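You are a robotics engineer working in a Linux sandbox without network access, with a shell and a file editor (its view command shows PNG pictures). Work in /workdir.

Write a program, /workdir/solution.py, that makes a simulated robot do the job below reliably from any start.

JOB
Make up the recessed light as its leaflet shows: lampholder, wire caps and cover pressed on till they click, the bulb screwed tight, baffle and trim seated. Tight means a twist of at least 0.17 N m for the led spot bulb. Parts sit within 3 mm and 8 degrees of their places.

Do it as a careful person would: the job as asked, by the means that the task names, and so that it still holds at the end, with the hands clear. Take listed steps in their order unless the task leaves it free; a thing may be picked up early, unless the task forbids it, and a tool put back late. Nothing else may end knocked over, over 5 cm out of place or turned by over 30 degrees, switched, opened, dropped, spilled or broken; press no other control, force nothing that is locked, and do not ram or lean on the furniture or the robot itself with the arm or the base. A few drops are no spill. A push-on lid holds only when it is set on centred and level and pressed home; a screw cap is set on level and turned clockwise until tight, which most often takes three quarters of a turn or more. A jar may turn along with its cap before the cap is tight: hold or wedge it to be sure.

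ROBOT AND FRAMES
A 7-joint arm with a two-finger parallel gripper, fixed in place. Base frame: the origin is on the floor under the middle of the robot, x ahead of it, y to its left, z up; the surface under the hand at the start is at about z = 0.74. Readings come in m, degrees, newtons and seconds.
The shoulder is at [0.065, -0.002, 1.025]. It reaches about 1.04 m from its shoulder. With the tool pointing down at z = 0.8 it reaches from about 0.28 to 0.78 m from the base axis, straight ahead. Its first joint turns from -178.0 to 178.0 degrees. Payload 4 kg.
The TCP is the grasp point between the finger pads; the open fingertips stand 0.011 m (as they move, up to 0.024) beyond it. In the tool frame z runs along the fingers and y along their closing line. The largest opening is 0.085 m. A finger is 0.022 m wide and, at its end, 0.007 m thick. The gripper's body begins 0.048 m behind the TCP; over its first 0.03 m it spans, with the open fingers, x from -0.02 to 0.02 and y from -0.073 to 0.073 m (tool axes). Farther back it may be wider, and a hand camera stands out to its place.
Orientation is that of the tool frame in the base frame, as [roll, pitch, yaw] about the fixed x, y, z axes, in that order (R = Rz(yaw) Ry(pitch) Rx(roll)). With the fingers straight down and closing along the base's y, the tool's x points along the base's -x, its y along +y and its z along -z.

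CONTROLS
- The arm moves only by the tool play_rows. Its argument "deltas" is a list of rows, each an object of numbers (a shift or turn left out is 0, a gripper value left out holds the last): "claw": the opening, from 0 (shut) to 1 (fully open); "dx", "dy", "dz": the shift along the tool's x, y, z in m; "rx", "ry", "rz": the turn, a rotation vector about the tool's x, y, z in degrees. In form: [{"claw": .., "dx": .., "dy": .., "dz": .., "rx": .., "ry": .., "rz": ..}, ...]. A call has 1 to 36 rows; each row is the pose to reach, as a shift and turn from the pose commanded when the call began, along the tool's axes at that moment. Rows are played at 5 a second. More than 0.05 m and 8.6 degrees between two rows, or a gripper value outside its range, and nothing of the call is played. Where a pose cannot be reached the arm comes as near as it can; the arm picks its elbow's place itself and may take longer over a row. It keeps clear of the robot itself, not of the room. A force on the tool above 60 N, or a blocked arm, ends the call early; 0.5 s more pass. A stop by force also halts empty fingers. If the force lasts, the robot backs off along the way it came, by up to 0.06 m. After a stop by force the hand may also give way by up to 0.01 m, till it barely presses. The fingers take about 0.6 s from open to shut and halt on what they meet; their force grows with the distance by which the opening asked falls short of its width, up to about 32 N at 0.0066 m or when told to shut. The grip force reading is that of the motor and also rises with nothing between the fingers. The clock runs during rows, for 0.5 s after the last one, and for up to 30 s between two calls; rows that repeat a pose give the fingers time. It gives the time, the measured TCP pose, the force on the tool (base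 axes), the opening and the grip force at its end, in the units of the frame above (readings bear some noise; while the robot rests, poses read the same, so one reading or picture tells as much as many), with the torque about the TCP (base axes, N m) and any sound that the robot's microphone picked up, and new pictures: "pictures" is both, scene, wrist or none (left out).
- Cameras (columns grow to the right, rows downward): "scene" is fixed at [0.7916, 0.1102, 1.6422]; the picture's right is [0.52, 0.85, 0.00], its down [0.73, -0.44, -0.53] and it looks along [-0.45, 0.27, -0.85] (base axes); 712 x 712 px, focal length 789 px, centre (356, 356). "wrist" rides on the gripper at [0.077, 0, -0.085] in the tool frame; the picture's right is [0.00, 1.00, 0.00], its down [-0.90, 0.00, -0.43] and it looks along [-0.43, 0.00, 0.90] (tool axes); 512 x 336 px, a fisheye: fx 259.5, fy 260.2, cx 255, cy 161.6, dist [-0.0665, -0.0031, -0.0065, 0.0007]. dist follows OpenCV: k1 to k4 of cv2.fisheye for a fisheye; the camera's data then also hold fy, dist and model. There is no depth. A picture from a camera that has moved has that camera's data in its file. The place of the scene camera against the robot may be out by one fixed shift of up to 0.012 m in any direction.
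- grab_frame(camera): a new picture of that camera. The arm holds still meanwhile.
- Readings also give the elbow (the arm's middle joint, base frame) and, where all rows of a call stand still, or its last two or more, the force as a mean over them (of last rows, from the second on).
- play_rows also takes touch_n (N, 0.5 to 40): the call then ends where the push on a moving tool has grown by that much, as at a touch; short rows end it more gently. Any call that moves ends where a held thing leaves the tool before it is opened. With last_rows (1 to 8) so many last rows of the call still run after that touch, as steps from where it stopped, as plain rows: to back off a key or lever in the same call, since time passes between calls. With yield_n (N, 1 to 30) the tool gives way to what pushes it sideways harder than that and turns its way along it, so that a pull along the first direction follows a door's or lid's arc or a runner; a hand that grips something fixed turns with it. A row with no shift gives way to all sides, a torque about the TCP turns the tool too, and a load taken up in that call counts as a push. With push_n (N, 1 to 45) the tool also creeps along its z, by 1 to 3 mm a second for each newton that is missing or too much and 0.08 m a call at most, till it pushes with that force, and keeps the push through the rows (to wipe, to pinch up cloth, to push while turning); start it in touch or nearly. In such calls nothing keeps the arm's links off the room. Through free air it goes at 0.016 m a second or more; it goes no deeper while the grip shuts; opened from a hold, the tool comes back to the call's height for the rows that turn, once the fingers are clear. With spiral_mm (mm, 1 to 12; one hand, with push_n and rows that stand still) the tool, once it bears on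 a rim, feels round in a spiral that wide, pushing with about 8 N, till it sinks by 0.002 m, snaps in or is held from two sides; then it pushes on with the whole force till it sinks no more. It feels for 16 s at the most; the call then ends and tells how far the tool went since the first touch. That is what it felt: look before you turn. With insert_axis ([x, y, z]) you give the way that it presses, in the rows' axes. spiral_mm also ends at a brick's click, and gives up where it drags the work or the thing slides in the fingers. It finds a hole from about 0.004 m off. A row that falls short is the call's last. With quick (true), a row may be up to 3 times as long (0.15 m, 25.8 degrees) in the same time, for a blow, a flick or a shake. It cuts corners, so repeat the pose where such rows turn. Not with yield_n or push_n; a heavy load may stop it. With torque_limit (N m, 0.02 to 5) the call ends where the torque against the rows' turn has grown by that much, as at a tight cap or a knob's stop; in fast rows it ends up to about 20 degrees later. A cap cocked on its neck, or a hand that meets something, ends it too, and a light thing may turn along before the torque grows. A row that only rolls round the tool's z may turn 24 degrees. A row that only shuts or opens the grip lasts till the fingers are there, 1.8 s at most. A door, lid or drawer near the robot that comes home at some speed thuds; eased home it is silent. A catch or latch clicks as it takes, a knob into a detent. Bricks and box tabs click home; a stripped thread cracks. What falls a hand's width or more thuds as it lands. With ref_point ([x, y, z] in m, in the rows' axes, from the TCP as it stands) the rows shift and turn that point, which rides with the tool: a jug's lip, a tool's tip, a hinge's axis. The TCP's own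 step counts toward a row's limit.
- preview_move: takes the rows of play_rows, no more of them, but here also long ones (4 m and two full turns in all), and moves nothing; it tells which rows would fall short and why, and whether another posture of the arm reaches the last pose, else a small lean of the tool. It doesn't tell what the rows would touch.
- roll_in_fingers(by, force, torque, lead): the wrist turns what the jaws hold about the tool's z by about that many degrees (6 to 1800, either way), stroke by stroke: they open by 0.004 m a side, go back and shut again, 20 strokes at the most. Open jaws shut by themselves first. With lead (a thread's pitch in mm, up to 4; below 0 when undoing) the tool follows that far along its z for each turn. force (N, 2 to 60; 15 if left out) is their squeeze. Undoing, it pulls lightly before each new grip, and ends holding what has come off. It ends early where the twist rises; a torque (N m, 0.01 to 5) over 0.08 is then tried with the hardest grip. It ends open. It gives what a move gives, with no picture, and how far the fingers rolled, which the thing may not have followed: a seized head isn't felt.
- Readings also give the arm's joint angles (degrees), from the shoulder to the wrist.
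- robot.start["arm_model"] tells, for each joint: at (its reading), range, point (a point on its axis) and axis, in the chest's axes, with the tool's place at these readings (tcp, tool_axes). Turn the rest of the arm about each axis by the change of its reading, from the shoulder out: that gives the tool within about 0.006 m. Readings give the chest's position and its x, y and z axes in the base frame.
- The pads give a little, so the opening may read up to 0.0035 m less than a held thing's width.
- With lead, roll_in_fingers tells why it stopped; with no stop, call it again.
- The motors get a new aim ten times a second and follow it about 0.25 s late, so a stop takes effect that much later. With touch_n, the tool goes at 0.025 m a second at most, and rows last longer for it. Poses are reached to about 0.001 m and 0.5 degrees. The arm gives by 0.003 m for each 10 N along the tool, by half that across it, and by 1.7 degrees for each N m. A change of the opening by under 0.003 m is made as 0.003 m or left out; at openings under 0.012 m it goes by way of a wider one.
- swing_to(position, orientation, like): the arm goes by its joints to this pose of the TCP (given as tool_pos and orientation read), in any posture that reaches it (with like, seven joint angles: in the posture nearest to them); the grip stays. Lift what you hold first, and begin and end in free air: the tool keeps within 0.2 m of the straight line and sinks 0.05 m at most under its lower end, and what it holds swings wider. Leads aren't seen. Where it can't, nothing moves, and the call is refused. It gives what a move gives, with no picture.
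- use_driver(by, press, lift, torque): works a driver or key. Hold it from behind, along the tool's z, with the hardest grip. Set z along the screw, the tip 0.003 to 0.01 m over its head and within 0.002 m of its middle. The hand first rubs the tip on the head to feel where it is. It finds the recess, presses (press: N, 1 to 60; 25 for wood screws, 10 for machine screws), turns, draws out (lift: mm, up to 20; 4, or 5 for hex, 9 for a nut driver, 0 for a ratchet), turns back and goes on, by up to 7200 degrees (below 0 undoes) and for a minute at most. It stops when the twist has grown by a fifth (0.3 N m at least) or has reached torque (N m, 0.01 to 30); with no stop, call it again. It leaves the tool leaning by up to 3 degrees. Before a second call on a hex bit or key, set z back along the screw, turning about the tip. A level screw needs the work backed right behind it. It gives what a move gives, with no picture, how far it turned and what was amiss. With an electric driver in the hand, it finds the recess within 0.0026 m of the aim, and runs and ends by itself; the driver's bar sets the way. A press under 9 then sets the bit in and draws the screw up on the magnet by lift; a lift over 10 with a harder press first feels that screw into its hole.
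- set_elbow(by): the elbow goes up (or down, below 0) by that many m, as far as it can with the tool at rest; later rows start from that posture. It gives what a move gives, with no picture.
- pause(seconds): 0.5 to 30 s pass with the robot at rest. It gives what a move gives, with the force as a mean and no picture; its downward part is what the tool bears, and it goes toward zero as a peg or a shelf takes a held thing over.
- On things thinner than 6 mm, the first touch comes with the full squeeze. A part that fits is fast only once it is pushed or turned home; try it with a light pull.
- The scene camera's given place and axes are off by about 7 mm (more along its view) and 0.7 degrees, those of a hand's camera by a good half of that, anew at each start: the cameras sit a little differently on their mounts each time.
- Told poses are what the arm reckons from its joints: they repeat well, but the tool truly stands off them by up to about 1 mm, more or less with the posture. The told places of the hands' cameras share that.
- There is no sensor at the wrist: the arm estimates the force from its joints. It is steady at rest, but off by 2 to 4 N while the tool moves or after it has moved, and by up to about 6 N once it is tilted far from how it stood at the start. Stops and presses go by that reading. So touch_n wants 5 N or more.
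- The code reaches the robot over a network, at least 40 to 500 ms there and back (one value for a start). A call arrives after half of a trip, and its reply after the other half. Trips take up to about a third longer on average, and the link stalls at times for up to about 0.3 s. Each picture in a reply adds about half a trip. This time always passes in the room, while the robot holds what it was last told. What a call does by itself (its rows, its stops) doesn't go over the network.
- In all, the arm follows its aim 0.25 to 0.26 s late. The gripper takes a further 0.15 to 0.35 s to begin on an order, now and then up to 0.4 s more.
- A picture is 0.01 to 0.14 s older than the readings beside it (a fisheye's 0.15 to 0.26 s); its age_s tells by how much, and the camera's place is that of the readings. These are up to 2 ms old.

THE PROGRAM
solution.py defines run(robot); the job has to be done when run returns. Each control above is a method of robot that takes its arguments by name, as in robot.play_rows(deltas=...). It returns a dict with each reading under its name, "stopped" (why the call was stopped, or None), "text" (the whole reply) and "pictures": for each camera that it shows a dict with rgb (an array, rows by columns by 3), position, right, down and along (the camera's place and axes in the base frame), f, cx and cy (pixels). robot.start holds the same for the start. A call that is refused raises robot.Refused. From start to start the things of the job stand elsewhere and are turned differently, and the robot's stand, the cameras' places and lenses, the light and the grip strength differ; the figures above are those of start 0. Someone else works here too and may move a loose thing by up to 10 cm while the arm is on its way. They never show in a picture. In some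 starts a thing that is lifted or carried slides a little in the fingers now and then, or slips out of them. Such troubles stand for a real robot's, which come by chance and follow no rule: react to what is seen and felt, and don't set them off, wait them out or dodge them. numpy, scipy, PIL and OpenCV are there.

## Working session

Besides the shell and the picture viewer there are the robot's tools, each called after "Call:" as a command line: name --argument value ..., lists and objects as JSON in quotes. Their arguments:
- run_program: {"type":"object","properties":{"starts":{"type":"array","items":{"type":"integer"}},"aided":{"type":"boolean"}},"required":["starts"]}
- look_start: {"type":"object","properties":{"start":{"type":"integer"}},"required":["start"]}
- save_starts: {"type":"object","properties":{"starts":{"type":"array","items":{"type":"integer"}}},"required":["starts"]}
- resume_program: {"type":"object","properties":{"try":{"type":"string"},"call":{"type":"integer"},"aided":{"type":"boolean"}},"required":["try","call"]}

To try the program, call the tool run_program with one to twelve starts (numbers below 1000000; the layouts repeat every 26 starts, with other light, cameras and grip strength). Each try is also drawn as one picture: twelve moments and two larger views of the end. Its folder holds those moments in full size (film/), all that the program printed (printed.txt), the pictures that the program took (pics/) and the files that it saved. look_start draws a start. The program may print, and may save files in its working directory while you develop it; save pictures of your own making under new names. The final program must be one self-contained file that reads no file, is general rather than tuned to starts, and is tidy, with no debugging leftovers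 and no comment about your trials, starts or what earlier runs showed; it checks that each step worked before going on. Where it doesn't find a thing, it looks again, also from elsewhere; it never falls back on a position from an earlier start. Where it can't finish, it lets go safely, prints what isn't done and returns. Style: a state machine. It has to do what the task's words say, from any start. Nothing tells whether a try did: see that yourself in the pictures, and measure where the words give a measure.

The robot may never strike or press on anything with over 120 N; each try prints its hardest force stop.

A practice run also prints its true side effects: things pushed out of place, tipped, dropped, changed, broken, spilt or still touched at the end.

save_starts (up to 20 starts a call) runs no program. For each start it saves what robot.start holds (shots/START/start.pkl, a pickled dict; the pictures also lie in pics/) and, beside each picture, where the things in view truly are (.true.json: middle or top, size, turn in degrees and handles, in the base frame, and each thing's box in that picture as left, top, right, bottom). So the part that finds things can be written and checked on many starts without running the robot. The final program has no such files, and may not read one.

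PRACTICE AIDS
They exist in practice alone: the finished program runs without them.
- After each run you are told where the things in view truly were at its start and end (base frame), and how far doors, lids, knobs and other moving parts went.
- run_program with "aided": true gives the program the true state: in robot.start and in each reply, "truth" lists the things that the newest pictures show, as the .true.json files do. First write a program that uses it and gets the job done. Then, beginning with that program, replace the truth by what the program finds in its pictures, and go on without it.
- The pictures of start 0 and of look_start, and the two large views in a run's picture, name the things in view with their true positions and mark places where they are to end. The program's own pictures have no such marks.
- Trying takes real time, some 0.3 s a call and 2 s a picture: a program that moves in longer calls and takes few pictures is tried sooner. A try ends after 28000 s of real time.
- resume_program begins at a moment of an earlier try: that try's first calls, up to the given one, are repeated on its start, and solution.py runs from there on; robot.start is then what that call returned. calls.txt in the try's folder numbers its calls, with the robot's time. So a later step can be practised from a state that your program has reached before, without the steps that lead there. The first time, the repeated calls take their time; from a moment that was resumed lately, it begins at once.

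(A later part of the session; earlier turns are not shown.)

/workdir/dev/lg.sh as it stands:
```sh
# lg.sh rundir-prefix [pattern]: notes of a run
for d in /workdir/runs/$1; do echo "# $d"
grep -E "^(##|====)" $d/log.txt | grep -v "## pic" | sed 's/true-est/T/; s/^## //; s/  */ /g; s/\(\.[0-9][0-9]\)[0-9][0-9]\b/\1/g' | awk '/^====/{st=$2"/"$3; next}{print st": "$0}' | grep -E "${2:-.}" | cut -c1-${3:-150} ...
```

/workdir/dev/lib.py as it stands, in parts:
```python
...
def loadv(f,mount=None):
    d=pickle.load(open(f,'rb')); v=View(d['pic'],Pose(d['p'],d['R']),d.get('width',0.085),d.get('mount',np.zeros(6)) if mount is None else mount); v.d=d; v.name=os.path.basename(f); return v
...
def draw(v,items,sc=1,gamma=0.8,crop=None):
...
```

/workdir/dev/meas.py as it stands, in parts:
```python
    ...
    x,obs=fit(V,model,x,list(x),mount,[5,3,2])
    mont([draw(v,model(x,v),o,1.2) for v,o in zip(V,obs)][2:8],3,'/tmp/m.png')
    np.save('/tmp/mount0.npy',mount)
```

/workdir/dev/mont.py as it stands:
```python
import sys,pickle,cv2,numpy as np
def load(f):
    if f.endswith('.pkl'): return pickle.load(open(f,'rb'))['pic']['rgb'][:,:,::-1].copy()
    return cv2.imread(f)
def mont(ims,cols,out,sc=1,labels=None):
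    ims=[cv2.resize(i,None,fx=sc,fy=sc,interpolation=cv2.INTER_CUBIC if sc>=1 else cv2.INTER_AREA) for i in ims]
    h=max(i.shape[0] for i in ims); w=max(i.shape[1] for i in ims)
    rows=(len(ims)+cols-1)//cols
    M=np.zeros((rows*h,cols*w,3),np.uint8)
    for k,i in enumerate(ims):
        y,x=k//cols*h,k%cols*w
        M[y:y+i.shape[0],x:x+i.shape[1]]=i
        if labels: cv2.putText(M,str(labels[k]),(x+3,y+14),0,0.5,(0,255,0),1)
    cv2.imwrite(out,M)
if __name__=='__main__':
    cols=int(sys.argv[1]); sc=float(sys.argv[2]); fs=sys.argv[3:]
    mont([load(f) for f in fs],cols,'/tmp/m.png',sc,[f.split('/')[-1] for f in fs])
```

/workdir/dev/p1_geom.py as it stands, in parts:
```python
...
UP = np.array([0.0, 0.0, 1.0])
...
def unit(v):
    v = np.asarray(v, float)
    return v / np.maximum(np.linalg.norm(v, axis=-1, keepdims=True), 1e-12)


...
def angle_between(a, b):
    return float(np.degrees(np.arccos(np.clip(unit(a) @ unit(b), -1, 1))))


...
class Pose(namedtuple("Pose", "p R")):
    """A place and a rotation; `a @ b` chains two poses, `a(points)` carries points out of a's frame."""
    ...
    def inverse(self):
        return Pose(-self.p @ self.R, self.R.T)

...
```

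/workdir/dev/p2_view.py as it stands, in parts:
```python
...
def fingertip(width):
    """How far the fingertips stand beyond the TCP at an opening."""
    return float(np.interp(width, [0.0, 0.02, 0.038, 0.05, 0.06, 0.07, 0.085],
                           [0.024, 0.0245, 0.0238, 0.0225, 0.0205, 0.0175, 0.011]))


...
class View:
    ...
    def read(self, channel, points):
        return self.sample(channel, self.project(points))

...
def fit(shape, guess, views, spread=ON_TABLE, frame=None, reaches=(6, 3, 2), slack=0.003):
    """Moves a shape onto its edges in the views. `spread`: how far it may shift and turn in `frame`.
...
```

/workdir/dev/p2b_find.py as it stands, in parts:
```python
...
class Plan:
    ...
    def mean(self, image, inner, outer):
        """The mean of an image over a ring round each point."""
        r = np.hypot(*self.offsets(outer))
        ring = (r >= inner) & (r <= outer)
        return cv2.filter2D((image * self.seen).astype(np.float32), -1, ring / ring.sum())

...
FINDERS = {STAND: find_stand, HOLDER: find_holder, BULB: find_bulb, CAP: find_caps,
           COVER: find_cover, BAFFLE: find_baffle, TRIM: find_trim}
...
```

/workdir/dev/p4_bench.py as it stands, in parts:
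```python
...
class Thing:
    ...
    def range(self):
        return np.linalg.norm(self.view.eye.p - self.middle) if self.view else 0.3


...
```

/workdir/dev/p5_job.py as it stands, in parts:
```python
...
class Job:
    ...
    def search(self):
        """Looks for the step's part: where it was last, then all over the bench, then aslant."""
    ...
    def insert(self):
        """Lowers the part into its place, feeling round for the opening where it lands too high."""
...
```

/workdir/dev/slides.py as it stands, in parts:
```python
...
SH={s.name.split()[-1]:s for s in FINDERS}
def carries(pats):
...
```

```bash
cd /workdir; python3 dev/loss.py '02[1-3]*' ; head -c 1500 runs/023_start2/log.txt; echo; grep -n -B8 -A3 "left the tool" runs/023_start2/log.txt | cut -c1-420 | head -60
```

```text
/021_start0 ['lampholder', 'carry'] LOST after 3.8s lift 0.125 away 0.001 w0 0.0372 wlast 0.0372 at [0.3406, 0.6326, 0.907] axisz -1. final True dt 1.7 row
/023_start2 ['cap', 'carry'] LOST after 7.7s lift 0.200 away 0.050 w0 0.0136 wlast 0.0136 at [0.5554, 0.3055, 0.9664] axisz -0.7071 final False dt 2.7 swing
023_start24 ['cap', 'carry'] LOST after 15.3s lift 0.047 away 0.031 w0 0.0139 wlast 0.0139 at [0.657, 0.0455, 0.815] axisz -0.9659 final False dt 1.6 row
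/023_start3 ['cap', 'pick'] LOST after 2.4s lift 0.045 away 0.001 w0 0.0136 wlast 0.0136 at [0.4592, 0.2731, 0.8113] axisz -0.7071 final False dt 2.4 row
/023_start3 ['cap', 'carry'] LOST after 10.5s lift 0.193 away 0.108 w0 0.0136 wlast 0.0136 at [0.5534, 0.3013, 0.9594] axisz -0.7071 final False dt 5.5 swing
/023_start6 ['cap', 'carry'] LOST after 6.0s lift 0.137 away 0.072 w0 0.014 wlast 0.014 at [0.5369, 0.2456, 0.9083] axisz -1. final True dt 2.3 swing
/023_start6 ['cap', 'carry'] LOST after 12.6s lift 0.135 away 0.015 w0 0.0136 wlast 0.0136 at [0.4377, 0.1644, 0.901] axisz -0.7071 final False dt 8.8 swing
/023_start6 ['cap', 'carry'] LOST after 12.2s lift 0.136 away 0.018 w0 0.0136 wlast 0.0136 at [0.3171, 0.359, 0.9007] axisz -0.6996 final False dt 8.4 swing
/023_start9 ['cap', 'carry'] LOST after 14.5s lift 0.135 away 0.009 w0 0.0134 wlast 0.0134 at [0.2929, 0.3578, 0.9009] axisz -0.7071 final False dt 5.4 swing
{'lampholder': [11, 1], 'bulb': [11, 0], 'cap': [76, 8], 'cover': [5, 0], 'baffle': [3, 0], 'trim': [3, 0]}
t: 0.0 | p: [0.4587 0.2919 1.0509] | o: [179.9 0.1 179.9] | force: [0.0 0.0 0.0] | torque: [0.0 0.0 0.0] | width: 0.0852 | q: [30.3 26.2 -9.6 72.0 4.2 82.0 140.4]
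==== lampholder survey
t: 7.9 | p: [0.5133 0.1115 1.0904] | o: [179.9 -25.3 14.1] | force: [-0.5 -1.9 0.3] | torque: [0.25 -0.02 -0.03] | width: 0.0852 | q: [18.8 3.8 5.6 99.9 -0.8 51.0 1.1]
## pic v001_lampholder_survey.pkl
t: 10.6 | p: [0.4181 0.2996 1.0905] | o: [-179.9 -25.7 39.9] | force: [-0.4 -2.3 0.3] | torque: [0.41 0.03 0.05] | width: 0.0852 | q: [32.3 4.0 -7.9 99.9 0.7 50.4 -0.4]
## pic v002_lampholder_survey.pkl
t: 13.6 | p: [0.2504 0.426 1.0903] | o: [179.9 -25.4 65.9] | force: [0.5 -2.4 0.8] | torque: [0.34 0.27 -0.18] | width: 0.0852 | q: [62.9 4.0 -3.1 99.8 0.4 50.9 -0.3]
## pic v003_lampholder_survey.pkl
==== lampholder calibrate
t: 19.4 | p: [0.3426 0.5442 0.9403] | o: [-179.9 -11.9 -53.0] | force: [0.0 -1.7 1.1] | torque: [0.15 0.06 -0.11] | width: 0.0852 | q: [74.0 52.2 18.3 46.1 -3.6 88.2 -114.7]
## pic v004_lampholder_calibrate.pkl
t: 22.5 | p: [0.3535 0.4634 0.8911] | o: [-180.0 -11.8 -3.0] | force: [-0.6 -1.3 1.1] | torque: [-0.04 0.01 0.02] | width: 0.0852 | q: [68.0 37.0 7.3 85.1 8.0 53.4 -69.8]
## pic v005_lampholder_calibrate.pkl
t: 29.3 | p: [0.3534 0.4578 0.921] | o: [-179.9 -11.8 86.8] | force: [-0.6 -0.9 1.0] | torque: [0.18 0.06 -0.17] | width: 0.0852 | q: [52.0 31.5 -2.3 89.1 -6.8 49.8 36.9]
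t: 30.4 | p: [0.3534 0.4582 0.9207] | o: [-179.9 -12.3 87.3] | force: [-1.5 -1.7 0.6] | torq
320-t: 537.8 | p: [0.543 0.3539 0.766] | o: [179.8 -45.1 -0.6] | force: [0.2 -3.3 0.4] | torque: [0.37 0.05 0.21] | width: 0.0136 | q: [57.9 52.8 6.5 107.0 103.0 31.8 -153.1]
321-## pic v054_cap_pick.pkl
322-## grip q 0.7500 moved [-1.1885  0.3243 -0.7881] 2.5089 true-est [-0.4  0.4 -0. ] tilt 90/90.1 dyaw 91
323-t: 540.1 | p: [0.5427 0.3537 0.8111] | o: [179.8 -45.1 -0.6] | force: [1.6 -2.6 -0.8] | torque: [0.32 0.0 0.13] | width: 0.0136 | q: [57.7 46.9 6.3 107.4 94.9 31.3 -142.8]
324-## pic v055_cap_pick.pkl
325-## grip q 0.7500 moved [ 0.2549  0.2067 -0.1885] 0.2990 true-est [-0.1  0.6 -0.1] tilt 90/90.1 dyaw 91
326-==== cap carry
327-t: 542.8 | p: [0.5425 0.3532 0.9415] | o: [179.8 -45.1 -0.7] | force: [0.5 -3.0 -1.1] | torque: [0.42 -0.04 0.14] | width: 0.0136 | q: [53.4 31.8 -0.1 103.3 70.3 37.8 -110.0]
328:t: 545.5 | p: [0.5554 0.3055 0.9664] | o: [179.9 -37.9 -2.8] | force: [1.0 -3.8 0.2] | torque: [0.34 -0.03 0.27] | width: 0.0 | q: [44.3 26.8 -2.2 100.4 51.5 37.7 -86.7] | heard: thud | stopped: the held thing left the tool
329:## !! FAULT a swing was stopped: the held thing left the tool; the commanded pose is now the measured one
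330-==== cap recover
331-==== cap locate
332-t: 547.3 | p: [0.5543 0.3071 0.9665] | o: [179.9 -37.8 -2.6] | force: [0.6 -2.6 -0.2] | torque: [0.33 -0.1 0.17] | width: 0.0852 | q: [44.3 26.8 -2.3 100.4 51.4 37.6 -86.5] | heard: thud thud
```

```bash
cd /workdir; cat > dev/loss2.py <<'E'
import sys; sys.path.insert(0,'/workdir/dev')
from lib import *
import re
for d in sorted(sum((glob.glob('/workdir/runs/'+a) for a in sys.argv[1:]),[])):
    L=open(d+'/log.txt').read().split('\n'); pics=[(i,l.split()[2]) for i,l in enumerate(L) if l.startswith('## pic')]
    for i,l in enumerate(L):
        if 'left the tool' in l and l.startswith('t:'):
            b=[f for k,f in pics if k<i][-1]; aft=[f for k,f in pics if k>i][:3]
            x=pickle.load(open(d+'/'+b,'rb'))
            if x['grip'] is None: continue
            key='cap' if 'cap' in b else b.split('_')[1]
            T=[t for t in x['truth'] if key in t['name']]; t=min(T,key=lambda t:np.linalg.norm(x['p']-t['centre']))
            H=Pose(*x['H']).inverse(); p=np.array([float(a) for a in re.search(r'p: \[([^\]]*)',l)[1].split()])
            print(d[-11:],b,t['name'],'at(H)',H(p).round(3),re.findall('heard:[^|]*',' '.join(L[i:i+6])))
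            for f in [f for k,f in pics if k>i]:
                y=pickle.load(open(d+'/'+f,'rb')); u=[u for u in y['truth'] or [] if u['name']==t['name']]
                if u: print('    ->',f,H(u[0]['centre']).round(3),u[0]['tilt']); break
            else: print('    -> never seen')
E
python3 dev/loss2.py '02[1-3]*'; python3 - <<'E'
import pickle
s=pickle.load(open('/workdir/shots/0/start.pkl','rb'))
print(s['arm_model']); print(s.keys())
E
```

```text
/021_start0 v011_lampholder_pick.pkl porcelain lampholder at(H) [-0.02   0.112  0.167] []
    -> v012_lampholder_search.pkl [0.016 0.118 0.019] 90
/023_start2 v055_cap_pick.pkl push-on wire cap at(H) [ 0.316 -0.011  0.226] ['heard: thud ', 'heard: thud thud t: 550.5 ']
    -> v056_cap_locate.pkl [ 0.118 -0.032  0.05 ] 0
023_start24 v063_cap_pick.pkl push-on wire cap at(H) [ 0.222 -0.073  0.075] ['heard: thud ']
    -> v064_cap_locate.pkl [ 0.117 -0.033  0.05 ] 0
/023_start3 v057_cap_pick.pkl push-on wire cap at(H) [ 0.222 -0.152  0.071] []
    -> v058_cap_locate.pkl [0.327 0.042 0.007] 90
/023_start3 v093_cap_pick.pkl push-on wire cap at(H) [ 0.268 -0.065  0.219] ['heard: thud thud thud ', 'heard: thud thud thud']
    -> never seen
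/023_start6 v049_cap_pick.pkl push-on wire cap at(H) [0.145 0.067 0.168] ['heard: thud ']
    -> v050_cap_locate.pkl [ 0.186 -0.066  0.007] 90
/023_start6 v063_cap_pick.pkl push-on wire cap at(H) [ 0.226 -0.032  0.161] ['heard: thud ']
    -> v064_cap_locate.pkl [ 0.23  -0.011  0.007] 88
/023_start6 v077_cap_pick.pkl push-on wire cap at(H) [ 0.032 -0.153  0.161] ['heard: thud ', 'heard: thud']
    -> v078_cap_search.pkl [ 0.23  -0.011  0.007] 88
/023_start9 v088_cap_pick.pkl push-on wire cap at(H) [ 0.093 -0.16   0.161] ['heard: thud ']
    -> v089_cap_search.pkl [ 0.044 -0.14   0.009] 180
{'at': [64.62, 15.92, -1.83, 93.36, 0.54, 70.72, 113.44], 'range': [[-175.0, 175.0], [-126.0, 126.0], [-175.0, 175.0], [2.0, 145.0], [-175.0, 175.0], [-117.0, 117.0], [-175.0, 175.0]], 'point': [[0.06, 0.0, -0.1284], [0.0649, -0.0023, 0.0], [0.0953, 0.0471, 0.2023], [0.1142, 0.1018, 0.4047], [0.1867, 0.2848, 0.336], [0.2263, 0.3766, 0.301], [0.2262, 0.3767, 0.1336]], 'axis': [[0.0, 0.0, 1.0], [-0.9035, 0.4286, 0.0], [-0.1175, -0.2478, -0.9617], [-0.9162, 0.4007, 0.0087], [-0.3756, -0.8661, 0.3299], [-0.9174, 0.3979, -0.0001], [-0.0002, -0.0002, 1.0]], 'slides': [False, False, False, False, False, False, False], 'tcp': [0.2262, 0.3768, -0.0085], 'tool_axes': [[-1.0, 0.0, -0.0002], [0.0, 1.0, 0.0002], [0.0002, 0.0002, -1.0]]}
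dict_keys(['stopped', 'text', 't', 'tool_pos', 'orientation', 'force', 'torque', 'grip_width', 'grip_force', 'joint angles', 'elbow', 'chest position', 'chest axes', 'pictures', 'arm_model'])
```

View /workdir/runs/023_start6/film.png

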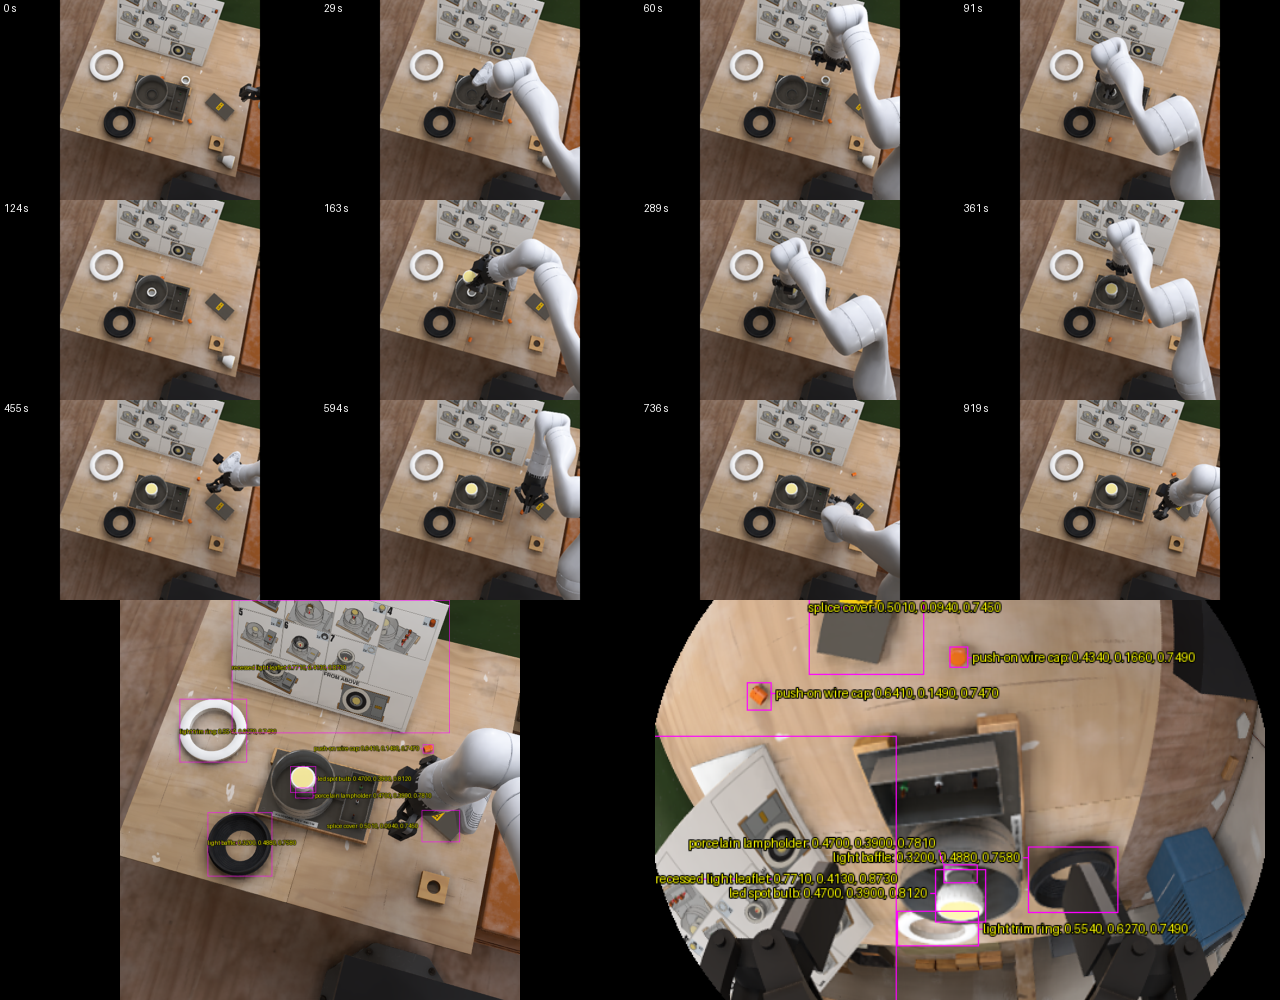

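```bash
cd /workdir; cat > dev/loss2.py <<'E'
import sys; sys.path.insert(0,'/workdir/dev')
from lib import *
import re
for d in sorted(sum((glob.glob('/workdir/runs/'+a) for a in sys.argv[1:]),[])):
    L=open(d+'/log.txt').read().split('\n'); pics=[(i,l.split()[2]) for i,l in enumerate(L) if l.startswith('## pic')]
    for i,l in enumerate(L):
        if 'left the tool' in l and l.startswith('t:'):
            b=[f for k,f in pics if k<i][-1]
            x=pickle.load(open(d+'/'+b,'rb'))
            if x['grip'] is None: continue
            key='cap' if 'cap' in b else b.split('_')[1].replace('trim','ring')
            H=Pose(*x['H']).inverse(); p=np.array([float(a) for a in re.search(r'p: \[([^\]]*)',l)[1].split()])
            print(d[-11:],b[:-4],'lost at',H(p).round(3),'others',[H(t['centre']).round(2).tolist() for t in x['truth'] if key in t['name'] and np.linalg.norm(x['p']-t['centre'])>0.03])
            for f in [f for k,f in pics if k>i][:1]:
                y=pickle.load(open(d+'/'+f,'rb')); print('    ->',[(H(u['centre']).round(3).tolist(),u['tilt']) for u in y['truth'] or [] if key in u['name']])
E
python3 dev/loss2.py '02[1-3]*'; sed -n '1,3p' runs/023_start3/calls.txt | cut -c1-200; ls runs/023_start3 | grep -v pkl; cat runs/023_start3/printed.txt | tail -12
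```

```text
/021_start0 v011_lampholder_pick lost at [-0.02   0.112  0.167] others []
    -> [([0.016, 0.118, 0.019], 90)]
/023_start2 v055_cap_pick lost at [ 0.316 -0.011  0.226] others [[0.12, -0.03, 0.05], [0.29, -0.18, 0.01]]
    -> [([0.118, -0.032, 0.05], 0), ([0.286, -0.177, 0.007], 90), ([0.05, -0.386, -0.731], 0)]
023_start24 v063_cap_pick lost at [ 0.222 -0.073  0.075] others [[0.12, -0.03, 0.05], [0.35, -0.19, 0.01]]
    -> [([0.117, -0.033, 0.05], 0), ([0.269, -0.208, 0.007], 90), ([0.346, -0.193, 0.007], 90)]
/023_start3 v057_cap_pick lost at [ 0.222 -0.152  0.071] others [[0.33, 0.04, 0.01], [0.12, -0.03, 0.05]]
    -> [([0.327, 0.042, 0.007], 90), ([0.118, -0.033, 0.05], 0), ([0.205, -0.129, 0.007], 88)]
/023_start3 v093_cap_pick lost at [ 0.268 -0.065  0.219] others [[0.12, -0.03, 0.05], [0.12, 0.03, 0.05]]
    -> []
/023_start6 v049_cap_pick lost at [0.145 0.067 0.168] others [[0.19, -0.07, 0.01], [0.04, -0.19, 0.01]]
    -> [([0.186, -0.066, 0.007], 90), ([0.045, -0.187, 0.007], 90), ([0.241, 0.171, 0.007], 90)]
/023_start6 v063_cap_pick lost at [ 0.226 -0.032  0.161] others [[0.04, -0.19, 0.01], [0.24, 0.17, 0.01]]
    -> [([0.23, -0.011, 0.007], 88), ([0.045, -0.187, 0.007], 90), ([0.241, 0.171, 0.007], 90)]
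/023_start6 v077_cap_pick lost at [ 0.032 -0.153  0.161] others [[0.23, -0.01, 0.01], [0.24, 0.17, 0.01]]
    -> [([0.23, -0.011, 0.007], 88), ([-0.036, -0.189, -0.731], 180), ([0.241, 0.171, 0.007], 90)]
/023_start9 v088_cap_pick lost at [ 0.093 -0.16   0.161] others [[0.12, 0.03, 0.05], [0.12, -0.03, 0.05]]
    -> [([0.044, -0.14, 0.009], 180), ([0.117, 0.033, 0.05], 0), ([0.117, -0.032, 0.05], 0)]
1 7.9 s swing_to
2 8.2 s grab_frame
3 10.8 s swing_to
calls.txt
film
film.png
log.txt
pics
printed.txt
solution.py
cap/pick t527: FAULT a move was stopped: stopped in row 6: the held thing left the tool; the commanded pose is now the measured one
cap/measure t630: not where it was 0.3333 [0.5878 0.312  0.747 ] true-est [90.2 -8.   0. ] tilt 90/90.0 dyaw -88
cap/locate t640: not where it was 0.6042 [0.4636 0.2998 0.767 ] true-est [ -0.6   1.2 -20. ] tilt 88/90.0 dyaw 81
cap/locate t772: not where it was 0.8542 [0.6723 0.3045 0.767 ] true-est [  5.7  -0.5 -20. ] tilt 90/90.0 dyaw 89
cap/carry t826: FAULT a swing was stopped: the held thing left the tool; the commanded pose is now the measured one
cap/search t866: FAULT the wire cap was not found
cap/search t905: FAULT the wire cap was not found
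Not done: wire cap, cover, baffle, trim - the wire cap was not found
```

```bash
cd /workdir; sh dev/lg.sh "023_start9 /workdir/runs/023_start23 /workdir/runs/023_start20 /workdir/runs/022_start1 /workdir/runs/022_start0" "^cover/(plan|pick|carry|insert|press)" 170; grep -A12 "==== cover insert" runs/023_start9/log.txt | grep "^t:" | cut -c1-230
```

```text
# /workdir/runs/023_start9
cover/plan: move True 21.60 15.00 tool [0.44 0.30 0.76] [ 0. 0. -1.] w 0.06 0.00 0.00 to [0.42 0.453 0.79] [0. 0. 1.]
cover/pick: pre q 0.89 [-0.88 -0.60 0. ] T [ 1.1 0.8 -0.5] tilt 0/0.0 dyaw 90
cover/pick: grip q 0.89 moved [-0.85 -0.05 -1.37] 1.10 T [-0.1 0.5 0.5] tilt 0/0.3 dyaw 90
cover/pick: grip q 0.96 moved [-0.19 0.23 -0.146 ] 0.56 T [-0.2 0.3 0.5] tilt 0/0.0 dyaw 90
cover/carry: grip q 0.68 moved [-3.56 0.12 3.11] 6.71 T [-0.4 0.9 0.8] tilt 0/0.1 dyaw 90
cover/carry: slid 4.7 mm 6.7 deg T [2.4 3.9 3.8] tilt 0/6.8 dyaw 90
cover/insert: grip q 0.70 moved [-0.13 0.09 0.32] 0.32 T [3.2 3.2 3.2] tilt 7/0.3 dyaw 90
cover/insert: landed 10.54
cover/insert: pushed 1.18
cover/insert: grip q 0.68 moved [-0.86 0.12 1.65] 0.41 T [2.9 3.7 2.8] tilt 5/0.4 dyaw 89
cover/press: proud 4.90 0
cover/press: pressed 20 4.70 0
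cover/press: pressed 32 4.40 0
cover/press: pressed 45 4.20 0
cover/press: !! FAULT the cover did not click home
# /workdir/runs/023_start23
cover/plan: move True 16.50 0.00 tool [ 0.57 -0.02 0.76] [ 0. 0. -1.] w 0.06 0.00 0.00 to [0.51 0.12 0.79] [0. 0. 1.]
cover/pick: pre q 0.96 [-0.67 0.25 0. ] T [ 1.2 0.1 -0.5] tilt 0/0.0 dyaw -89
cover/pick: grip q 0.86 moved [-0.00 -0.133 -0.93] 0.56 T [1.5 0.5 0.5] tilt 0/0.1 dyaw -90
cover/pick: grip q 0.87 moved [-0.05 0.13 0.16] 0.24 T [ 1.4 0.6 -0.1] tilt 0/0.1 dyaw -90
cover/carry: grip q 0.90 moved [-2.45 0.50 2.10] 0.48 T [1.4 0.7 0.5] tilt 0/0.3 dyaw -90
cover/carry: slid 3.3 mm 0.5 deg T [3.8 1.1 2.6] tilt 0/0.7 dyaw -90
cover/insert: grip q 0.87 moved [-0.30 0.40 0.04] 0.19 T [3. 0.1 1.9] tilt 0/0.3 dyaw -90
cover/insert: landed 6.29
cover/insert: pushed 0.99
cover/insert: grip q 0.84 moved [ 0.55 0.05 -1.61] 4.60 T [3.1 0.9 3. ] tilt 5/0.1 dyaw -90
cover/press: proud 4.60 0
cover/press: pressed 20 4.30 0
cover/press: pressed 32 4.30 0
cover/press: pressed 45 4.20 0
cover/press: !! FAULT the cover did not click home
# /workdir/runs/023_start20
cover/plan: move True 21.60 15.00 tool [0.28 0.32 0.76] [ 0. 0. -1.] w 0.06 0.00 0.00 to [0.35 0.45 0.79] [0. 0. 1.]
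cover/pick: pre q 1.00 [0.16 0.43 0. ] T [-0.9 0.3 -0.5] tilt 0/0.0 dyaw -90
cover/pick: grip q 1.00 moved [ 0.60 0.33 -0.48] 0.41 T [ 0.3 -0.2 0.4] tilt 0/0.2 dyaw -90
cover/pick: grip q 0.98 moved [ 0.12 -0.35 0.12] 0.37 T [ 0.4 -0.5 -0.1] tilt 0/0.2 dyaw -90
cover/carry: grip q 0.65 moved [ 1.72 -0.79 -3.18] 1.83 T [-0.4 -0.7 -0.3] tilt 0/0.4 dyaw -90
cover/carry: slid 3.7 mm 1.8 deg T [-0.9 -2.4 -3.5] tilt 0/1.9 dyaw -91
cover/insert: grip q 0.84 moved [-1.89 1.14 3.62] 1.49 T [-0.9 -2.1 -3.5] tilt 2/0.0 dyaw -91
cover/insert: slid 4.3 mm 1.5 deg T [-0.4 0. 0.1] tilt 2/1.4 dyaw -91
cover/insert: grip q 0.82 moved [-0.05 -0.39 -0.001 ] 0.09 T [ 0.2 -0. -0.1] tilt 1/0.3 dyaw -91
cover/insert: landed 7.70
cover/insert: pushed 7.25
cover/insert: grip q 0.85 moved [-0.16 -0.41 -0.43] 0.32 T [-0.1 0.5 0.7] tilt 1/0.7 dyaw -90
cover/insert: !! spiral 7.25
cover/insert: spiralled 0.99
cover/press: proud 0.60 0
cover/press: pressed 20 -0.50 1
# /workdir/runs/022_start1
cover/plan: move True 16.50 0.00 tool [0.62 0.25 0.76] [ 0. 0. -1.] w 0.06 0.00 0.00 to [0.52 0.34 0.79] [0. 0. 1.]
cover/pick: pre q 0.98 [-0.012 -0.59 0. ] T [ 0.2 0.1 -0.5] tilt 0/0.0 dyaw -90
cover/pick: grip q 0.85 moved [-0.58 -0.36 -1.16] 0.68 T [-0.1 -0.2 0.5] tilt 0/0.1 dyaw -90
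cover/pick: grip q 0.87 moved [-0.05 0.33 0.24] 0.33 T [-0.3 0.1 -0.3] tilt 0/0.1 dyaw -90
cover/carry: grip q 0.87 moved [-2.65 0.33 2.04] 0.32 T [-1. 0.1 0. ] tilt 0/0.0 dyaw -90
cover/carry: !! slid 3.4 mm 0.3 deg T [0.6 2.2 2. ] tilt 0/0.1 dyaw -90
cover/insert: grip q 0.77 moved [-1.09 0.07 0.94] 0.50 T [0.2 1.8 2.3] tilt 0/0.1 dyaw -90
cover/insert: !! slid 1.4 mm 0.5 deg T [0.9 2.6 3.3] tilt 0/0.5 dyaw -89
cover/insert: grip q 0.82 moved [0.63 0.36 0.10] 0.23 T [1.5 2.3 3.2] tilt 0/0.0 dyaw -89
cover/insert: landed 5.58
cover/insert: pushed 4.78
cover/insert: grip q 0.86 moved [ 1.29 -0.03 -0.89] 0.58 T [1.5 3. 3.2] tilt 1/0.5 dyaw -89
cover/insert: !! spiral 4.78
cover/insert: spiralled -3.31
cover/press: proud 0.40 0
cover/press: pressed 20 -0.90 1
# /workdir/runs/022_start0
cover/plan: move True 29.00 23.00 tool [0.63 0.49 0.76] [-0.054 0.33 -0.93] w 0.06 0.00 0.00 to [0.47 0.52 0.79] [0. 0. 1.]
cover/pick: pre q 1.00 [-0.06 -1.13 0. ] T [ 0.4 -0.1 -0.5] tilt 0/0.0 dyaw 90
cover/pick: grip q 0.97 moved [-0.67 -0.23 -0.56] 0.21 T [-0.5 -0.5 0.4] tilt 0/0.2 dyaw 90
cover/pick: grip q 1.00 moved [-0.35 0.26 0.29] 0.34 T [ 0.1 -0.8 0.1] tilt 0/0.1 dyaw 90
cover/carry: grip q 0.86 moved [-0.40 -0.04 0.10] 0.25 T [-0. -1. -0.5] tilt 0/0.2 dyaw 90
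cover/insert: grip q 0.85 moved [-0.21 -0.09 0.22] 0.24 T [ 0.4 -0.7 -0.5] tilt 0/0.5 dyaw 90
cover/insert: landed 1.03
cover/insert: pushed 0.65
cover/insert: grip q 0.84 moved [-0.27 -0.11 -0.26] 0.97 T [ 0.3 -0.4 0.3] tilt 1/0.7 dyaw 90
cover/press: proud 0.60 0
cover/press: pressed 20 0.30 0
cover/press: pressed 32 -0.70 1
t: 990.1 | p: [0.4494 0.4785 0.8304] | o: [-179.6 7.0 45.1] | force: [-1.1 -0.4 -1.6] | torque: [0.14 -0.26 0.17] | width: 0.0602 | q: [49.9 58.5 -0.8 51.5 -0.3 76.9 -5.3]
t: 992.4 | p: [0.4498 0.4788 0.8255] | o: [-179.4 6.5 45.1] | force: [-1.3 -1.1 -1.0] | torque: [0.34 -0.23 0.19] | width: 0.0602 | q: [49.8 58.4 -1.0 52.5 -0.4 75.5 -5.1] | stopped in row 8: TOUCH
t: 994.1 | p: [0.4498 0.4797 0.8162] | o: [-179.9 6.4 44.6] | force: [-2.5 -2.2 13.5] | torque: [-0.12 0.08 0.04] | width: 0.0602 | q: [50.2 59.1 -0.6 52.8 -0.2 74.4 -5.9]
t: 996.3 | p: [0.4497 0.4796 0.8162] | o: [-179.9 6.4 44.6] | force: [-0.4 -0.1 -0.7] | torque: [0.15 0.02 0.06] | width: 0.0704 | q: [50.2 59.0 -0.7 53.0 -0.2 74.4 -5.9]
t: 998.1 | p: [0.4501 0.4784 0.8509] | o: [-179.8 6.8 44.6] | force: [0.2 1.5 -2.6] | torque: [-0.26 -0.04 0.1] | width: 0.0704 | q: [49.9 57.3 -0.8 50.2 -0.2 79.3 -5.8]
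t: 999.3 | p: [0.4492 0.4798 0.8615] | o: [-179.5 6.3 44.6] | force: [-1.0 0.6 -1.3] | torque: [-0.06 -0.1 0.06] | width: 0.0704 | q: [49.9 56.3 -1.0 50.2 -0.3 79.7 -5.9]
```

```bash
cd /workdir; cat > dev/ev4.py <<'E'
import sys; sys.path.insert(0,'/workdir/dev')
from slides import *
def frame_of(v):
    y=v.tool.R[:,1]; z=unit(-UP+y[2]*y)
    return Pose(v.tool([0,0,fingertip(v.width)-0.006]),np.column_stack([np.cross(y,z),y,z]))
M={'0':(0.0001,0.0001,0.0001,0,0,0),'1':(0,0.0004,0.006,0,0,0),'2':(0,0.0004,0.006,0,6,0),'3':(0.004,0.0007,0.004,2,6,2)}
rows=[]
for d,c in carries(['02[0-3]*']):
    n=c[0][1]; sh=SH[n]; vs=[loadv(x[0]) for x in c]; grip=Pose(*c[0][4]['grip'])
    r=fit(sh,vs[0].tool@grip,[vs[0]],M['3'],frame_of(vs[0]),(10,6,3,2),0.001); seen=vs[0].tool.inverse()@r.pose
    rel0=c[0][2].inverse()(c[0][3]['centre'])
    for k in range(1,len(c)):
        v=vs[k]; F=frame_of(v); g=v.tool@seen
        tr=(v.tool.R@(v.tool.inverse()(c[k][3]['centre'])-rel0))@F.R*1000
        out={}
        for m,s in M.items():
            f=fit(sh,g,[v],s,F,(10,6,3,2) if m!='0' else (2,),0.001)
            out[m]=(f.quality,(f.pose(sh.middle)-g(sh.middle))@F.R*1000,Rotation.from_matrix(f.pose.R@g.R.T).as_rotvec(degrees=True)@F.R[:,1])
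        rows.append((d[-11:],v.name[:-4],n,r.quality,tr,c[k][3]['tilt'],angle_between((v.tool@grip).axis,UP),out))
pickle.dump(rows,open('/tmp/ev4.pkl','wb'))
E
time python3 dev/ev4.py; cat > dev/ev4b.py <<'E'
import pickle,numpy as np
rows=pickle.load(open('/tmp/ev4.pkl','rb'))
for n in ('lampholder','bulb','cap','cover','baffle','trim'):
    R=[r for r in rows if r[2]==n and np.linalg.norm(r[4])<12]; print(n,len(R),'refq',np.percentile([r[3] for r in R],[0,10,50]).round(2))
    for m in '0123':
        e=np.array([r[7][m][1]-r[4] for r in R]); a=np.array([r[7][m][2] for r in R]); q=np.array([r[7][m][0] for r in R])
        print('  ',m,'rms',np.sqrt((e**2).mean(0)).round(1),'max',np.abs(e).max(0).round(1),'ang rms/max %.1f %.1f'%(np.sqrt((a**2).mean()),np.abs(a).max()),'q',np.percentile(q,[0,10,50]).round(2), 'gain over 1: %.2f'%max(r[7][m][0]-r[7]['1'][0] for r in R))
E
python3 dev/ev4b.py
```

```text
lampholder 45 refq [0.84 0.84 0.86]
   0 rms [0.9 0.7 2.1] max [2.7 1.7 6.4] ang rms/max 0.0 0.0 q [0.18 0.41 0.74] gain over 1: 0.04
   1 rms [0.9 0.7 0.8] max [2.8 1.4 2. ] ang rms/max 0.0 0.0 q [0.71 0.73 0.84] gain over 1: 0.00
   2 rms [0.9 0.7 0.7] max [2.8 1.4 2. ] ang rms/max 1.2 4.8 q [0.72 0.77 0.84] gain over 1: 0.17
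   3 rms [1.  0.7 1. ] max [4.3 1.5 3.7] ang rms/max 1.4 4.5 q [0.71 0.78 0.87] gain over 1: 0.14
bulb 41 refq [0.58 0.65 0.98]
   0 rms [1.1 0.5 0.6] max [3.4 1.3 1.9] ang rms/max 0.0 0.0 q [0.   0.38 0.67] gain over 1: 0.06
   1 rms [1.1 0.5 1.3] max [3.4 1.4 5.5] ang rms/max 0.0 0.0 q [0.   0.42 0.73] gain over 1: 0.00
   2 rms [0.8 0.5 1.2] max [2.  1.3 6. ] ang rms/max 2.2 5.2 q [0.   0.44 0.9 ] gain over 1: 0.34
   3 rms [1.4 0.6 0.9] max [5.3 1.4 2.3] ang rms/max 1.6 4.3 q [0.   0.44 0.91] gain over 1: 0.34
cap 241 refq [0.33 0.75 0.92]
   0 rms [0.6 0.5 0.5] max [2.4 1.5 2. ] ang rms/max 0.0 0.0 q [0.04 0.58 0.83] gain over 1: 0.29
   1 rms [0.6 0.5 0.8] max [2.4 1.6 3.5] ang rms/max 0.0 0.0 q [0.33 0.67 0.92] gain over 1: 0.00
   2 rms [0.6 0.5 0.8] max [2.2 1.7 3.2] ang rms/max 2.8 11.2 q [0.42 0.75 0.92] gain over 1: 0.44
   3 rms [1.3 0.6 1. ] max [6.8 1.8 2.8] ang rms/max 2.1 9.8 q [0.46 0.75 0.92] gain over 1: 0.62
cover 22 refq [0.85 0.85 0.89]
   0 rms [0.5 0.5 0.5] max [0.9 1.  0.9] ang rms/max 0.0 0.0 q [0.52 0.56 0.77] gain over 1: 0.16
   1 rms [0.5 0.5 0.6] max [1.  1.1 1.2] ang rms/max 0.0 0.0 q [0.49 0.55 0.76] gain over 1: 0.00
   2 rms [0.6 0.5 0.9] max [1.1 1.1 1.6] ang rms/max 4.5 12.6 q [0.6  0.62 0.73] gain over 1: 0.15
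   3 rms [2.2 0.7 2. ] max [6.2 1.2 4.5] ang rms/max 2.7 6.7 q [0.65 0.73 0.86] gain over 1: 0.39
baffle 14 refq [1. 1. 1.]
   0 rms [0.7 0.5 1. ] max [1.5 1.  2.8] ang rms/max 0.0 0.0 q [0.14 0.4  0.82] gain over 1: 0.05
   1 rms [0.8 0.3 1.4] max [1.5 0.6 3.5] ang rms/max 0.0 0.0 q [0.54 0.67 0.85] gain over 1: 0.00
   2 rms [0.8 0.4 1.4] max [1.5 0.6 3.2] ang rms/max 1.5 3.7 q [0.6  0.62 0.85] gain over 1: 0.06
   3 rms [0.7 0.3 0.9] max [1.5 0.6 1.9] ang rms/max 1.4 3.6 q [0.56 0.63 0.89] gain over 1: 0.06
trim 12 refq [0.95 0.95 0.97]
   0 rms [0.5 0.6 1. ] max [0.9 1.1 3.3] ang rms/max 0.0 0.0 q [0.5  0.88 0.94] gain over 1: 0.09
   1 rms [0.6 0.8 0.7] max [0.9 1.6 2. ] ang rms/max 0.0 0.0 q [0.78 0.84 0.94] gain over 1: 0.00
   2 rms [0.6 0.8 0.7] max [0.9 1.4 2.1] ang rms/max 0.7 2.0 q [0.83 0.87 0.95] gain over 1: 0.08
   3 rms [0.5 0.7 0.5] max [1.2 1.2 1. ] ang rms/max 0.5 1.2 q [0.94 0.94 0.96] gain over 1: 0.20
real	0m15.031s
user	0m12.969s
sys	0m0.840s
```

```bash
cd /workdir; python3 - <<'E'
import pickle,numpy as np
rows=pickle.load(open('/tmp/ev4.pkl','rb'))
np.set_printoptions(precision=1,suppress=True)
for r in rows:
    o=r[7]
    if o['3'][0]-o['1'][0]>0.2 or o['1'][0]<0.55 or np.abs(o['1'][1]-r[4]).max()>2.4:
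        print(r[0],r[1],'%.2f'%r[3],'T',r[4],r[5],'%.0f'%r[6],'|',' | '.join('%.2f %s %.0f'%(o[m][0],o[m][1][[0,2]],o[m][2]) for m in '123'))
E
cat > dev/show.py <<'E'
import sys; sys.path.insert(0,'/workdir/dev')
from lib import *
# show.py cols scale half run/start:n,n ...  : draws held/target part
SH={s.name.split()[-1]:s for s in FINDERS}
cols=int(sys.argv[1]); sc=float(sys.argv[2]); half=int(sys.argv[3]); ims=[]
for a in sys.argv[4:]:
  r,ns=a.split(':'); r,s=r.split('/'); run=f'/workdir/runs/{int(r):03d}_start{s}'
  for n in ns.split(','):
    f=glob.glob(f'{run}/v{int(n):03d}_*.pkl')[0]; v=loadv(f); d=v.d; sh=SH.get(v.name.split('_')[1])
    pose=v.tool@Pose(*d['grip']) if d['grip'] else Pose(*d['thing']) if d['thing'] else None
    im=draw(v,[(sh,pose)] if pose and sh and not os.environ.get('BARE') else [],sc,0.8,(pose(sh.middle),half) if half and pose else None)
    cv2.putText(im,f'{r}/{s} '+v.name[:-4],(3,14),0,0.45,(255,255,0),1); ims.append(im)
while len(ims)%cols: ims.append(ims[0]*0)
cv2.imwrite('/tmp/m.png',np.vstack([np.hstack(ims[k:k+cols]) for k in range(0,len(ims),cols)]))
E
```

```text
/022_start0 v020_bulb_pick 0.98 T [-0.1 -0.2 -0.1] 74 74 | 0.70 [-0.   0.2] 0 | 0.80 [ 0.  -1.2] 3 | 0.96 [0.1 0.2] 0
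/022_start0 v023_bulb_insert 0.98 T [ 0.  -0.1  0.9] 0 0 | 0.67 [-0.  -0.4] 0 | 0.85 [-1.2  1.1] -4 | 0.90 [0.7 0.4] -2
/022_start0 v039_cap_carry 0.75 T [-2.4 -0.3  0.6] 2 0 | 0.42 [-0.   0.4] 0 | 0.71 [-0.3  0.1] -7 | 0.75 [ 2.6 -0.5] -4
/022_start0 v063_cap_carry 0.75 T [-0.1  0.9 -0.8] 0 0 | 0.46 [0.  0.4] 0 | 0.75 [-0.4  0.1] -8 | 0.71 [ 3.1 -0.7] -5
/022_start0 v064_cap_set_down 0.75 T [-0.2  0.3  0.1] 4 4 | 0.50 [-0.   0.8] 0 | 0.79 [-0.4  0.6] -8 | 0.79 [ 3.1 -0.4] -4
/022_start1 v020_bulb_pick 0.65 T [0.  0.4 0.4] 75 74 | 0.48 [-0.  -5.1] 0 | 0.50 [ 0.3 -5.6] 5 | 0.56 [-0.5  0.3] 2
/022_start1 v021_bulb_carry 0.65 T [ 0.1 -0.2 -0.1] 1 0 | 0.25 [ 0.  -1.3] 0 | 0.31 [ 0.8 -0.8] 2 | 0.35 [ 5.3 -1.2] 1
/022_start1 v022_bulb_insert 0.65 T [-0.7 -0.4  0.6] 1 0 | 0.27 [ 0.  -0.9] 0 | 0.27 [-0.2 -1. ] -1 | 0.27 [ 3.1 -0.7] 2
/022_start1 v023_bulb_insert 0.65 T [-0.1 -0.2  0.7] 0 0 | 0.00 [0. 0.] 0 | 0.00 [0. 0.] 0 | 0.00 [0. 0.] 0
/022_start1 v030_cap_pick 0.33 T [-0.1 -0.1  0.1] 90 90 | 0.42 [-0.  -0.7] 0 | 0.42 [ 0.1 -0.9] -2 | 0.46 [ 0.9 -2. ] -2
/022_start1 v031_cap_carry 0.33 T [ 0.1  1.2 -0. ] 89 90 | 0.46 [-0.  -0.8] 0 | 0.46 [-0.  -0.8] 1 | 0.46 [ 0.2 -1. ] 0
/022_start1 v032_cap_set_down 0.33 T [ 0.9 -0.4 -0.2] 90 90 | 0.42 [-0.  -0.5] 0 | 0.42 [ 0.1 -0.7] -2 | 0.46 [ 0.2 -0.7] -1
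/022_start1 v040_cap_set_down 0.93 T [ 0.2  0.6 -1.1] 0 0 | 0.93 [0.  1.4] 0 | 0.93 [0.  1.4] 0 | 1.00 [-0.2  0.5] 1
/022_start1 v092_cap_carry 0.75 T [ 0.2  0.2 -0.3] 1 0 | 0.38 [0.  0.3] 0 | 0.67 [0.1 0.1] 2 | 1.00 [-4.2  1.7] 6
/022_start1 v093_cap_set_down 0.75 T [-0.1 -0.9 -1.2] 6 6 | 0.42 [-0.  -0.1] 0 | 0.75 [0.3 0.4] 10 | 0.75 [-3.5  0.7] 6
/022_start1 v095_cap_set_down 0.75 T [-0.  -0.2 -0.7] 2 1 | 0.46 [0.  0.5] 0 | 0.75 [0.3 1. ] 9 | 0.75 [-3.   1.6] 6
023_start12 v021_bulb_carry 0.98 T [-27.5  -0.2  -5. ] 50 0 | 0.45 [ 0.  -3.7] 0 | 0.48 [ 2.1 -3.5] 7 | 0.50 [-0.6 -0.6] 19
023_start12 v022_bulb_insert 0.98 T [-27.1   0.2  -5.2] 50 0 | 0.37 [-0.  -1.4] 0 | 0.39 [ 1.4 -1.4] 5 | 0.45 [ 2.3 -0.9] 9
023_start12 v023_bulb_insert 0.98 T [-27.1  -0.2  -6. ] 50 0 | 0.27 [ 0.  -3.8] 0 | 0.13 [ 2.5 -2.9] 8 | 0.35 [-1.4 -4.9] 6
/023_start2 v033_cap_set_down 1.00 T [ 0.2 -0.8 -0.8] 0 0 | 1.00 [-0.   2.2] 0 | 1.00 [-0.   2.4] -1 | 1.00 [-0.4  0.3] 0
/023_start2 v062_cap_carry 0.57 T [0.9 0.2 0.4] 89 89 | 0.79 [-0.  1.] 0 | 0.84 [-0.  1.] -0 | 1.00 [ 4.1 -1.9] -2
/023_start2 v063_cap_set_down 0.57 T [ 0.   0.1 -0. ] 89 89 | 0.78 [0.  0.1] 0 | 0.79 [-0.   0.1] -0 | 1.00 [ 4.2 -2.8] -2
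023_start20 v116_baffle_insert 1.00 T [ 0.1 -0.3 -2.9] 0 4 | 0.54 [-0.  -6.3] 0 | 0.60 [ 0.3 -6.1] 3 | 0.56 [-0.  -4.2] 4
023_start23 v021_bulb_carry 0.92 T [ 0.1 -0.3  0.6] 0 0 | 0.66 [-0.  -1.1] 0 | 0.80 [ 1.  -0.2] 3 | 0.88 [ 2.5 -1.1] -1
023_start23 v030_cap_pick 0.00 T [-185.   187.8   -0.4] 90 90 | 1.00 [-0. -1.] 0 | 1.00 [-0. -1.] -0 | 1.00 [ 0.5 -1.7] -0
023_start23 v031_cap_carry 0.00 T [-185.4  186.1    1.1] 90 90 | 1.00 [ 0.  -1.2] 0 | 1.00 [-0.  -1.2] -1 | 1.00 [ 0.9 -2.5] -0
023_start23 v032_cap_set_down 0.00 T [-185.9  186.3    2. ] 90 90 | 1.00 [ 0. -1.] 0 | 1.00 [-0. -1.] -0 | 1.00 [ 1.  -2.4] -0
023_start23 v055_cap_carry 0.79 T [ 0.6 -0.1  0.2] 1 0 | 0.46 [-0.   0.5] 0 | 0.79 [-0.4  0.1] -7 | 0.79 [ 3.3 -0.6] -4
023_start23 v056_cap_set_down 0.79 T [0.7 0.6 0.9] 5 4 | 0.46 [-0.   0.3] 0 | 0.79 [-0.6 -0.1] -9 | 0.79 [ 3.5 -1.2] -5
023_start23 v071_cap_carry 0.94 T [-0.5 -0.5  0.5] 0 0 | 0.58 [-0.   2.1] 0 | 1.00 [-1.3  2.4] -11 | 1.00 [-1.9 -0.3] -10
023_start23 v072_cap_set_down 0.94 T [-0.6 -0.3  0.3] 9 9 | 0.56 [0.  0.4] 0 | 1.00 [-1.   1.3] -11 | 1.00 [-1.9 -0.7] -10
023_start23 v086_cover_carry 0.87 T [-0.2 -0.3 -0. ] 0 0 | 0.56 [-0.  -0.2] 0 | 0.69 [ 0.  -0.6] 1 | 0.91 [-2.5  2.1] 0
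023_start23 v087_cover_insert 0.87 T [-1.   0.7  0.7] 0 0 | 0.55 [-0.  -0.5] 0 | 0.66 [ 0.  -0.8] 1 | 0.88 [-2.7  2.1] -0
023_start23 v088_cover_insert 0.87 T [-0.9 -0.1 -0.4] 5 1 | 0.51 [-0.  -0.8] 0 | 0.65 [-0.1 -1.2] -4 | 0.85 [-1.4  0.5] -4
023_start24 v014_lampholder_insert 0.85 T [-2.5 -0.6 -0.1] 0 0 | 0.88 [-0.  -0.1] 0 | 0.90 [-0.  -0.3] -0 | 0.91 [-0.8  0.5] -1
023_start24 v015_lampholder_insert 0.85 T [-2.8 -0.9  0.3] 0 0 | 0.76 [ 0.  -0.3] 0 | 0.78 [-0.  -0.4] -0 | 0.82 [ 1.5 -1.5] 1
023_start24 v020_bulb_pick 0.58 T [ 0.1 -0.3 -0.4] 75 74 | 0.42 [ 0.  -0.1] 0 | 0.44 [ 0.  -0.6] 2 | 0.46 [-0.2 -0.4] 2
023_start24 v021_bulb_carry 0.58 T [ 0.1 -1.1  0.1] 75 74 | 0.42 [ 0.  -0.3] 0 | 0.44 [ 0.  -0.6] 1 | 0.42 [-0.3 -0.4] 1
023_start24 v022_bulb_set_down 0.58 T [-0.4 -0.7 -0.3] 75 74 | 0.44 [ 0.  -0.2] 0 | 0.44 [ 0.  -0.8] 3 | 0.44 [-0.6 -0. ] 0
023_start24 v027_bulb_pick 0.88 T [0.1 0.6 0. ] 75 74 | 0.62 [0.  0.1] 0 | 0.62 [-0. -0.] 0 | 0.85 [0.4 2.3] -1
023_start24 v047_cap_carry 0.75 T [ 0.6 -0.1  0.7] 3 2 | 0.38 [-0.   1.9] 0 | 0.71 [0.  0.7] 0 | 0.71 [-2.5  1.6] 8
023_start24 v048_cap_set_down 0.75 T [0.4 0.6 1.2] 8 7 | 0.46 [-0.   0.8] 0 | 0.75 [0.  0.7] 1 | 0.75 [-2.3  1.4] 7
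023_start24 v070_cap_carry 0.79 T [0.3 1.4 0.4] 0 0 | 0.54 [-0.   1.2] 0 | 0.75 [0.  0.5] 1 | 0.75 [-1.6  1.1] 5
023_start24 v080_cap_insert 1.00 T [-0.8 -1.2  0.2] 0 4 | 0.62 [ 0.  -0.4] 0 | 0.75 [-0.2 -0.7] -7 | 0.88 [-2.7  1.9] -6
/023_start3 v021_bulb_carry 0.98 T [-3.4 -0.9 -0.6] 0 3 | 0.58 [-0.   0.5] 0 | 0.83 [-1.4  0.4] -5 | 0.83 [-1.7  0.6] -4
/023_start3 v022_bulb_insert 0.98 T [-3.4 -0.4 -0.6] 1 3 | 0.58 [-0.   0.8] 0 | 0.79 [-1.6  0.6] -5 | 0.79 [-2.1  0.9] -4
/023_start3 v023_bulb_insert 0.98 T [-2.7 -0.4 -0.7] 0 3 | 0.40 [-0.   1.9] 0 | 0.58 [-1.3  0.7] -4 | 0.58 [-1.4  0.8] -4
/023_start3 v031_cap_carry 0.79 T [-0.4  1.  -0.2] 1 0 | 0.33 [0.  3.2] 0 | 0.50 [-0.2  2.2] -8 | 0.71 [6.4 1.3] -5
/023_start9 v021_bulb_carry 1.00 T [-0.4  0.1 -0.9] 2 0 | 0.64 [-0.  -0.6] 0 | 0.96 [-0.6 -0.4] -2 | 0.96 [ 0.1 -0.8] -2
/023_start9 v022_bulb_insert 1.00 T [-0.3  0.6 -0.8] 1 3 | 0.66 [ 0.  -0.4] 0 | 1.00 [-0.7 -0.2] -2 | 1.00 [ 0.1 -0.6] -3
/023_start9 v023_bulb_insert 1.00 T [-0.6  0.6 -0.9] 0 2 | 0.65 [-0.  -0.8] 0 | 0.97 [-0.8 -0.6] -3 | 0.97 [ 0.2 -0.9] -3
/023_start9 v039_cap_carry 0.75 T [-0.6  0.8  0.7] 0 0 | 0.54 [ 0.  -0.3] 0 | 0.75 [-0.3  0.1] -7 | 0.79 [ 2.  -0.4] -5
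/023_start9 v040_cap_set_down 0.75 T [-0.7  0.4  0.6] 5 5 | 0.46 [0.  0.2] 0 | 0.75 [-0.4 -0.1] -9 | 0.75 [ 2.9 -1.1] -6
/023_start9 v056_cap_carry 0.83 T [ -5.1   0.6 -46.7] 44 90 | 0.00 [0. 0.] 0 | 0.00 [0. 0.] 0 | 0.00 [0. 0.] 0
/023_start9 v057_cap_set_down 0.83 T [ -5.2   0.6 -46.9] 44 90 | 0.00 [0. 0.] 0 | 0.00 [0. 0.] 0 | 0.00 [0. 0.] 0
/023_start9 v120_cover_insert 0.89 T [-0.1 -0.1  0.2] 5 6 | 0.49 [-0.   0.4] 0 | 0.60 [ 0.2 -0.4] 13 | 0.88 [-6.2  4.7] 6
```

```bash
cd /workdir; python3 dev/show.py 4 1.6 170 22/1:19,21,23 23/12:21 23/9:21,56 23/23:85,86 23/24:20,80 22/0:39 23/3:31
```

```text
(no output)
```

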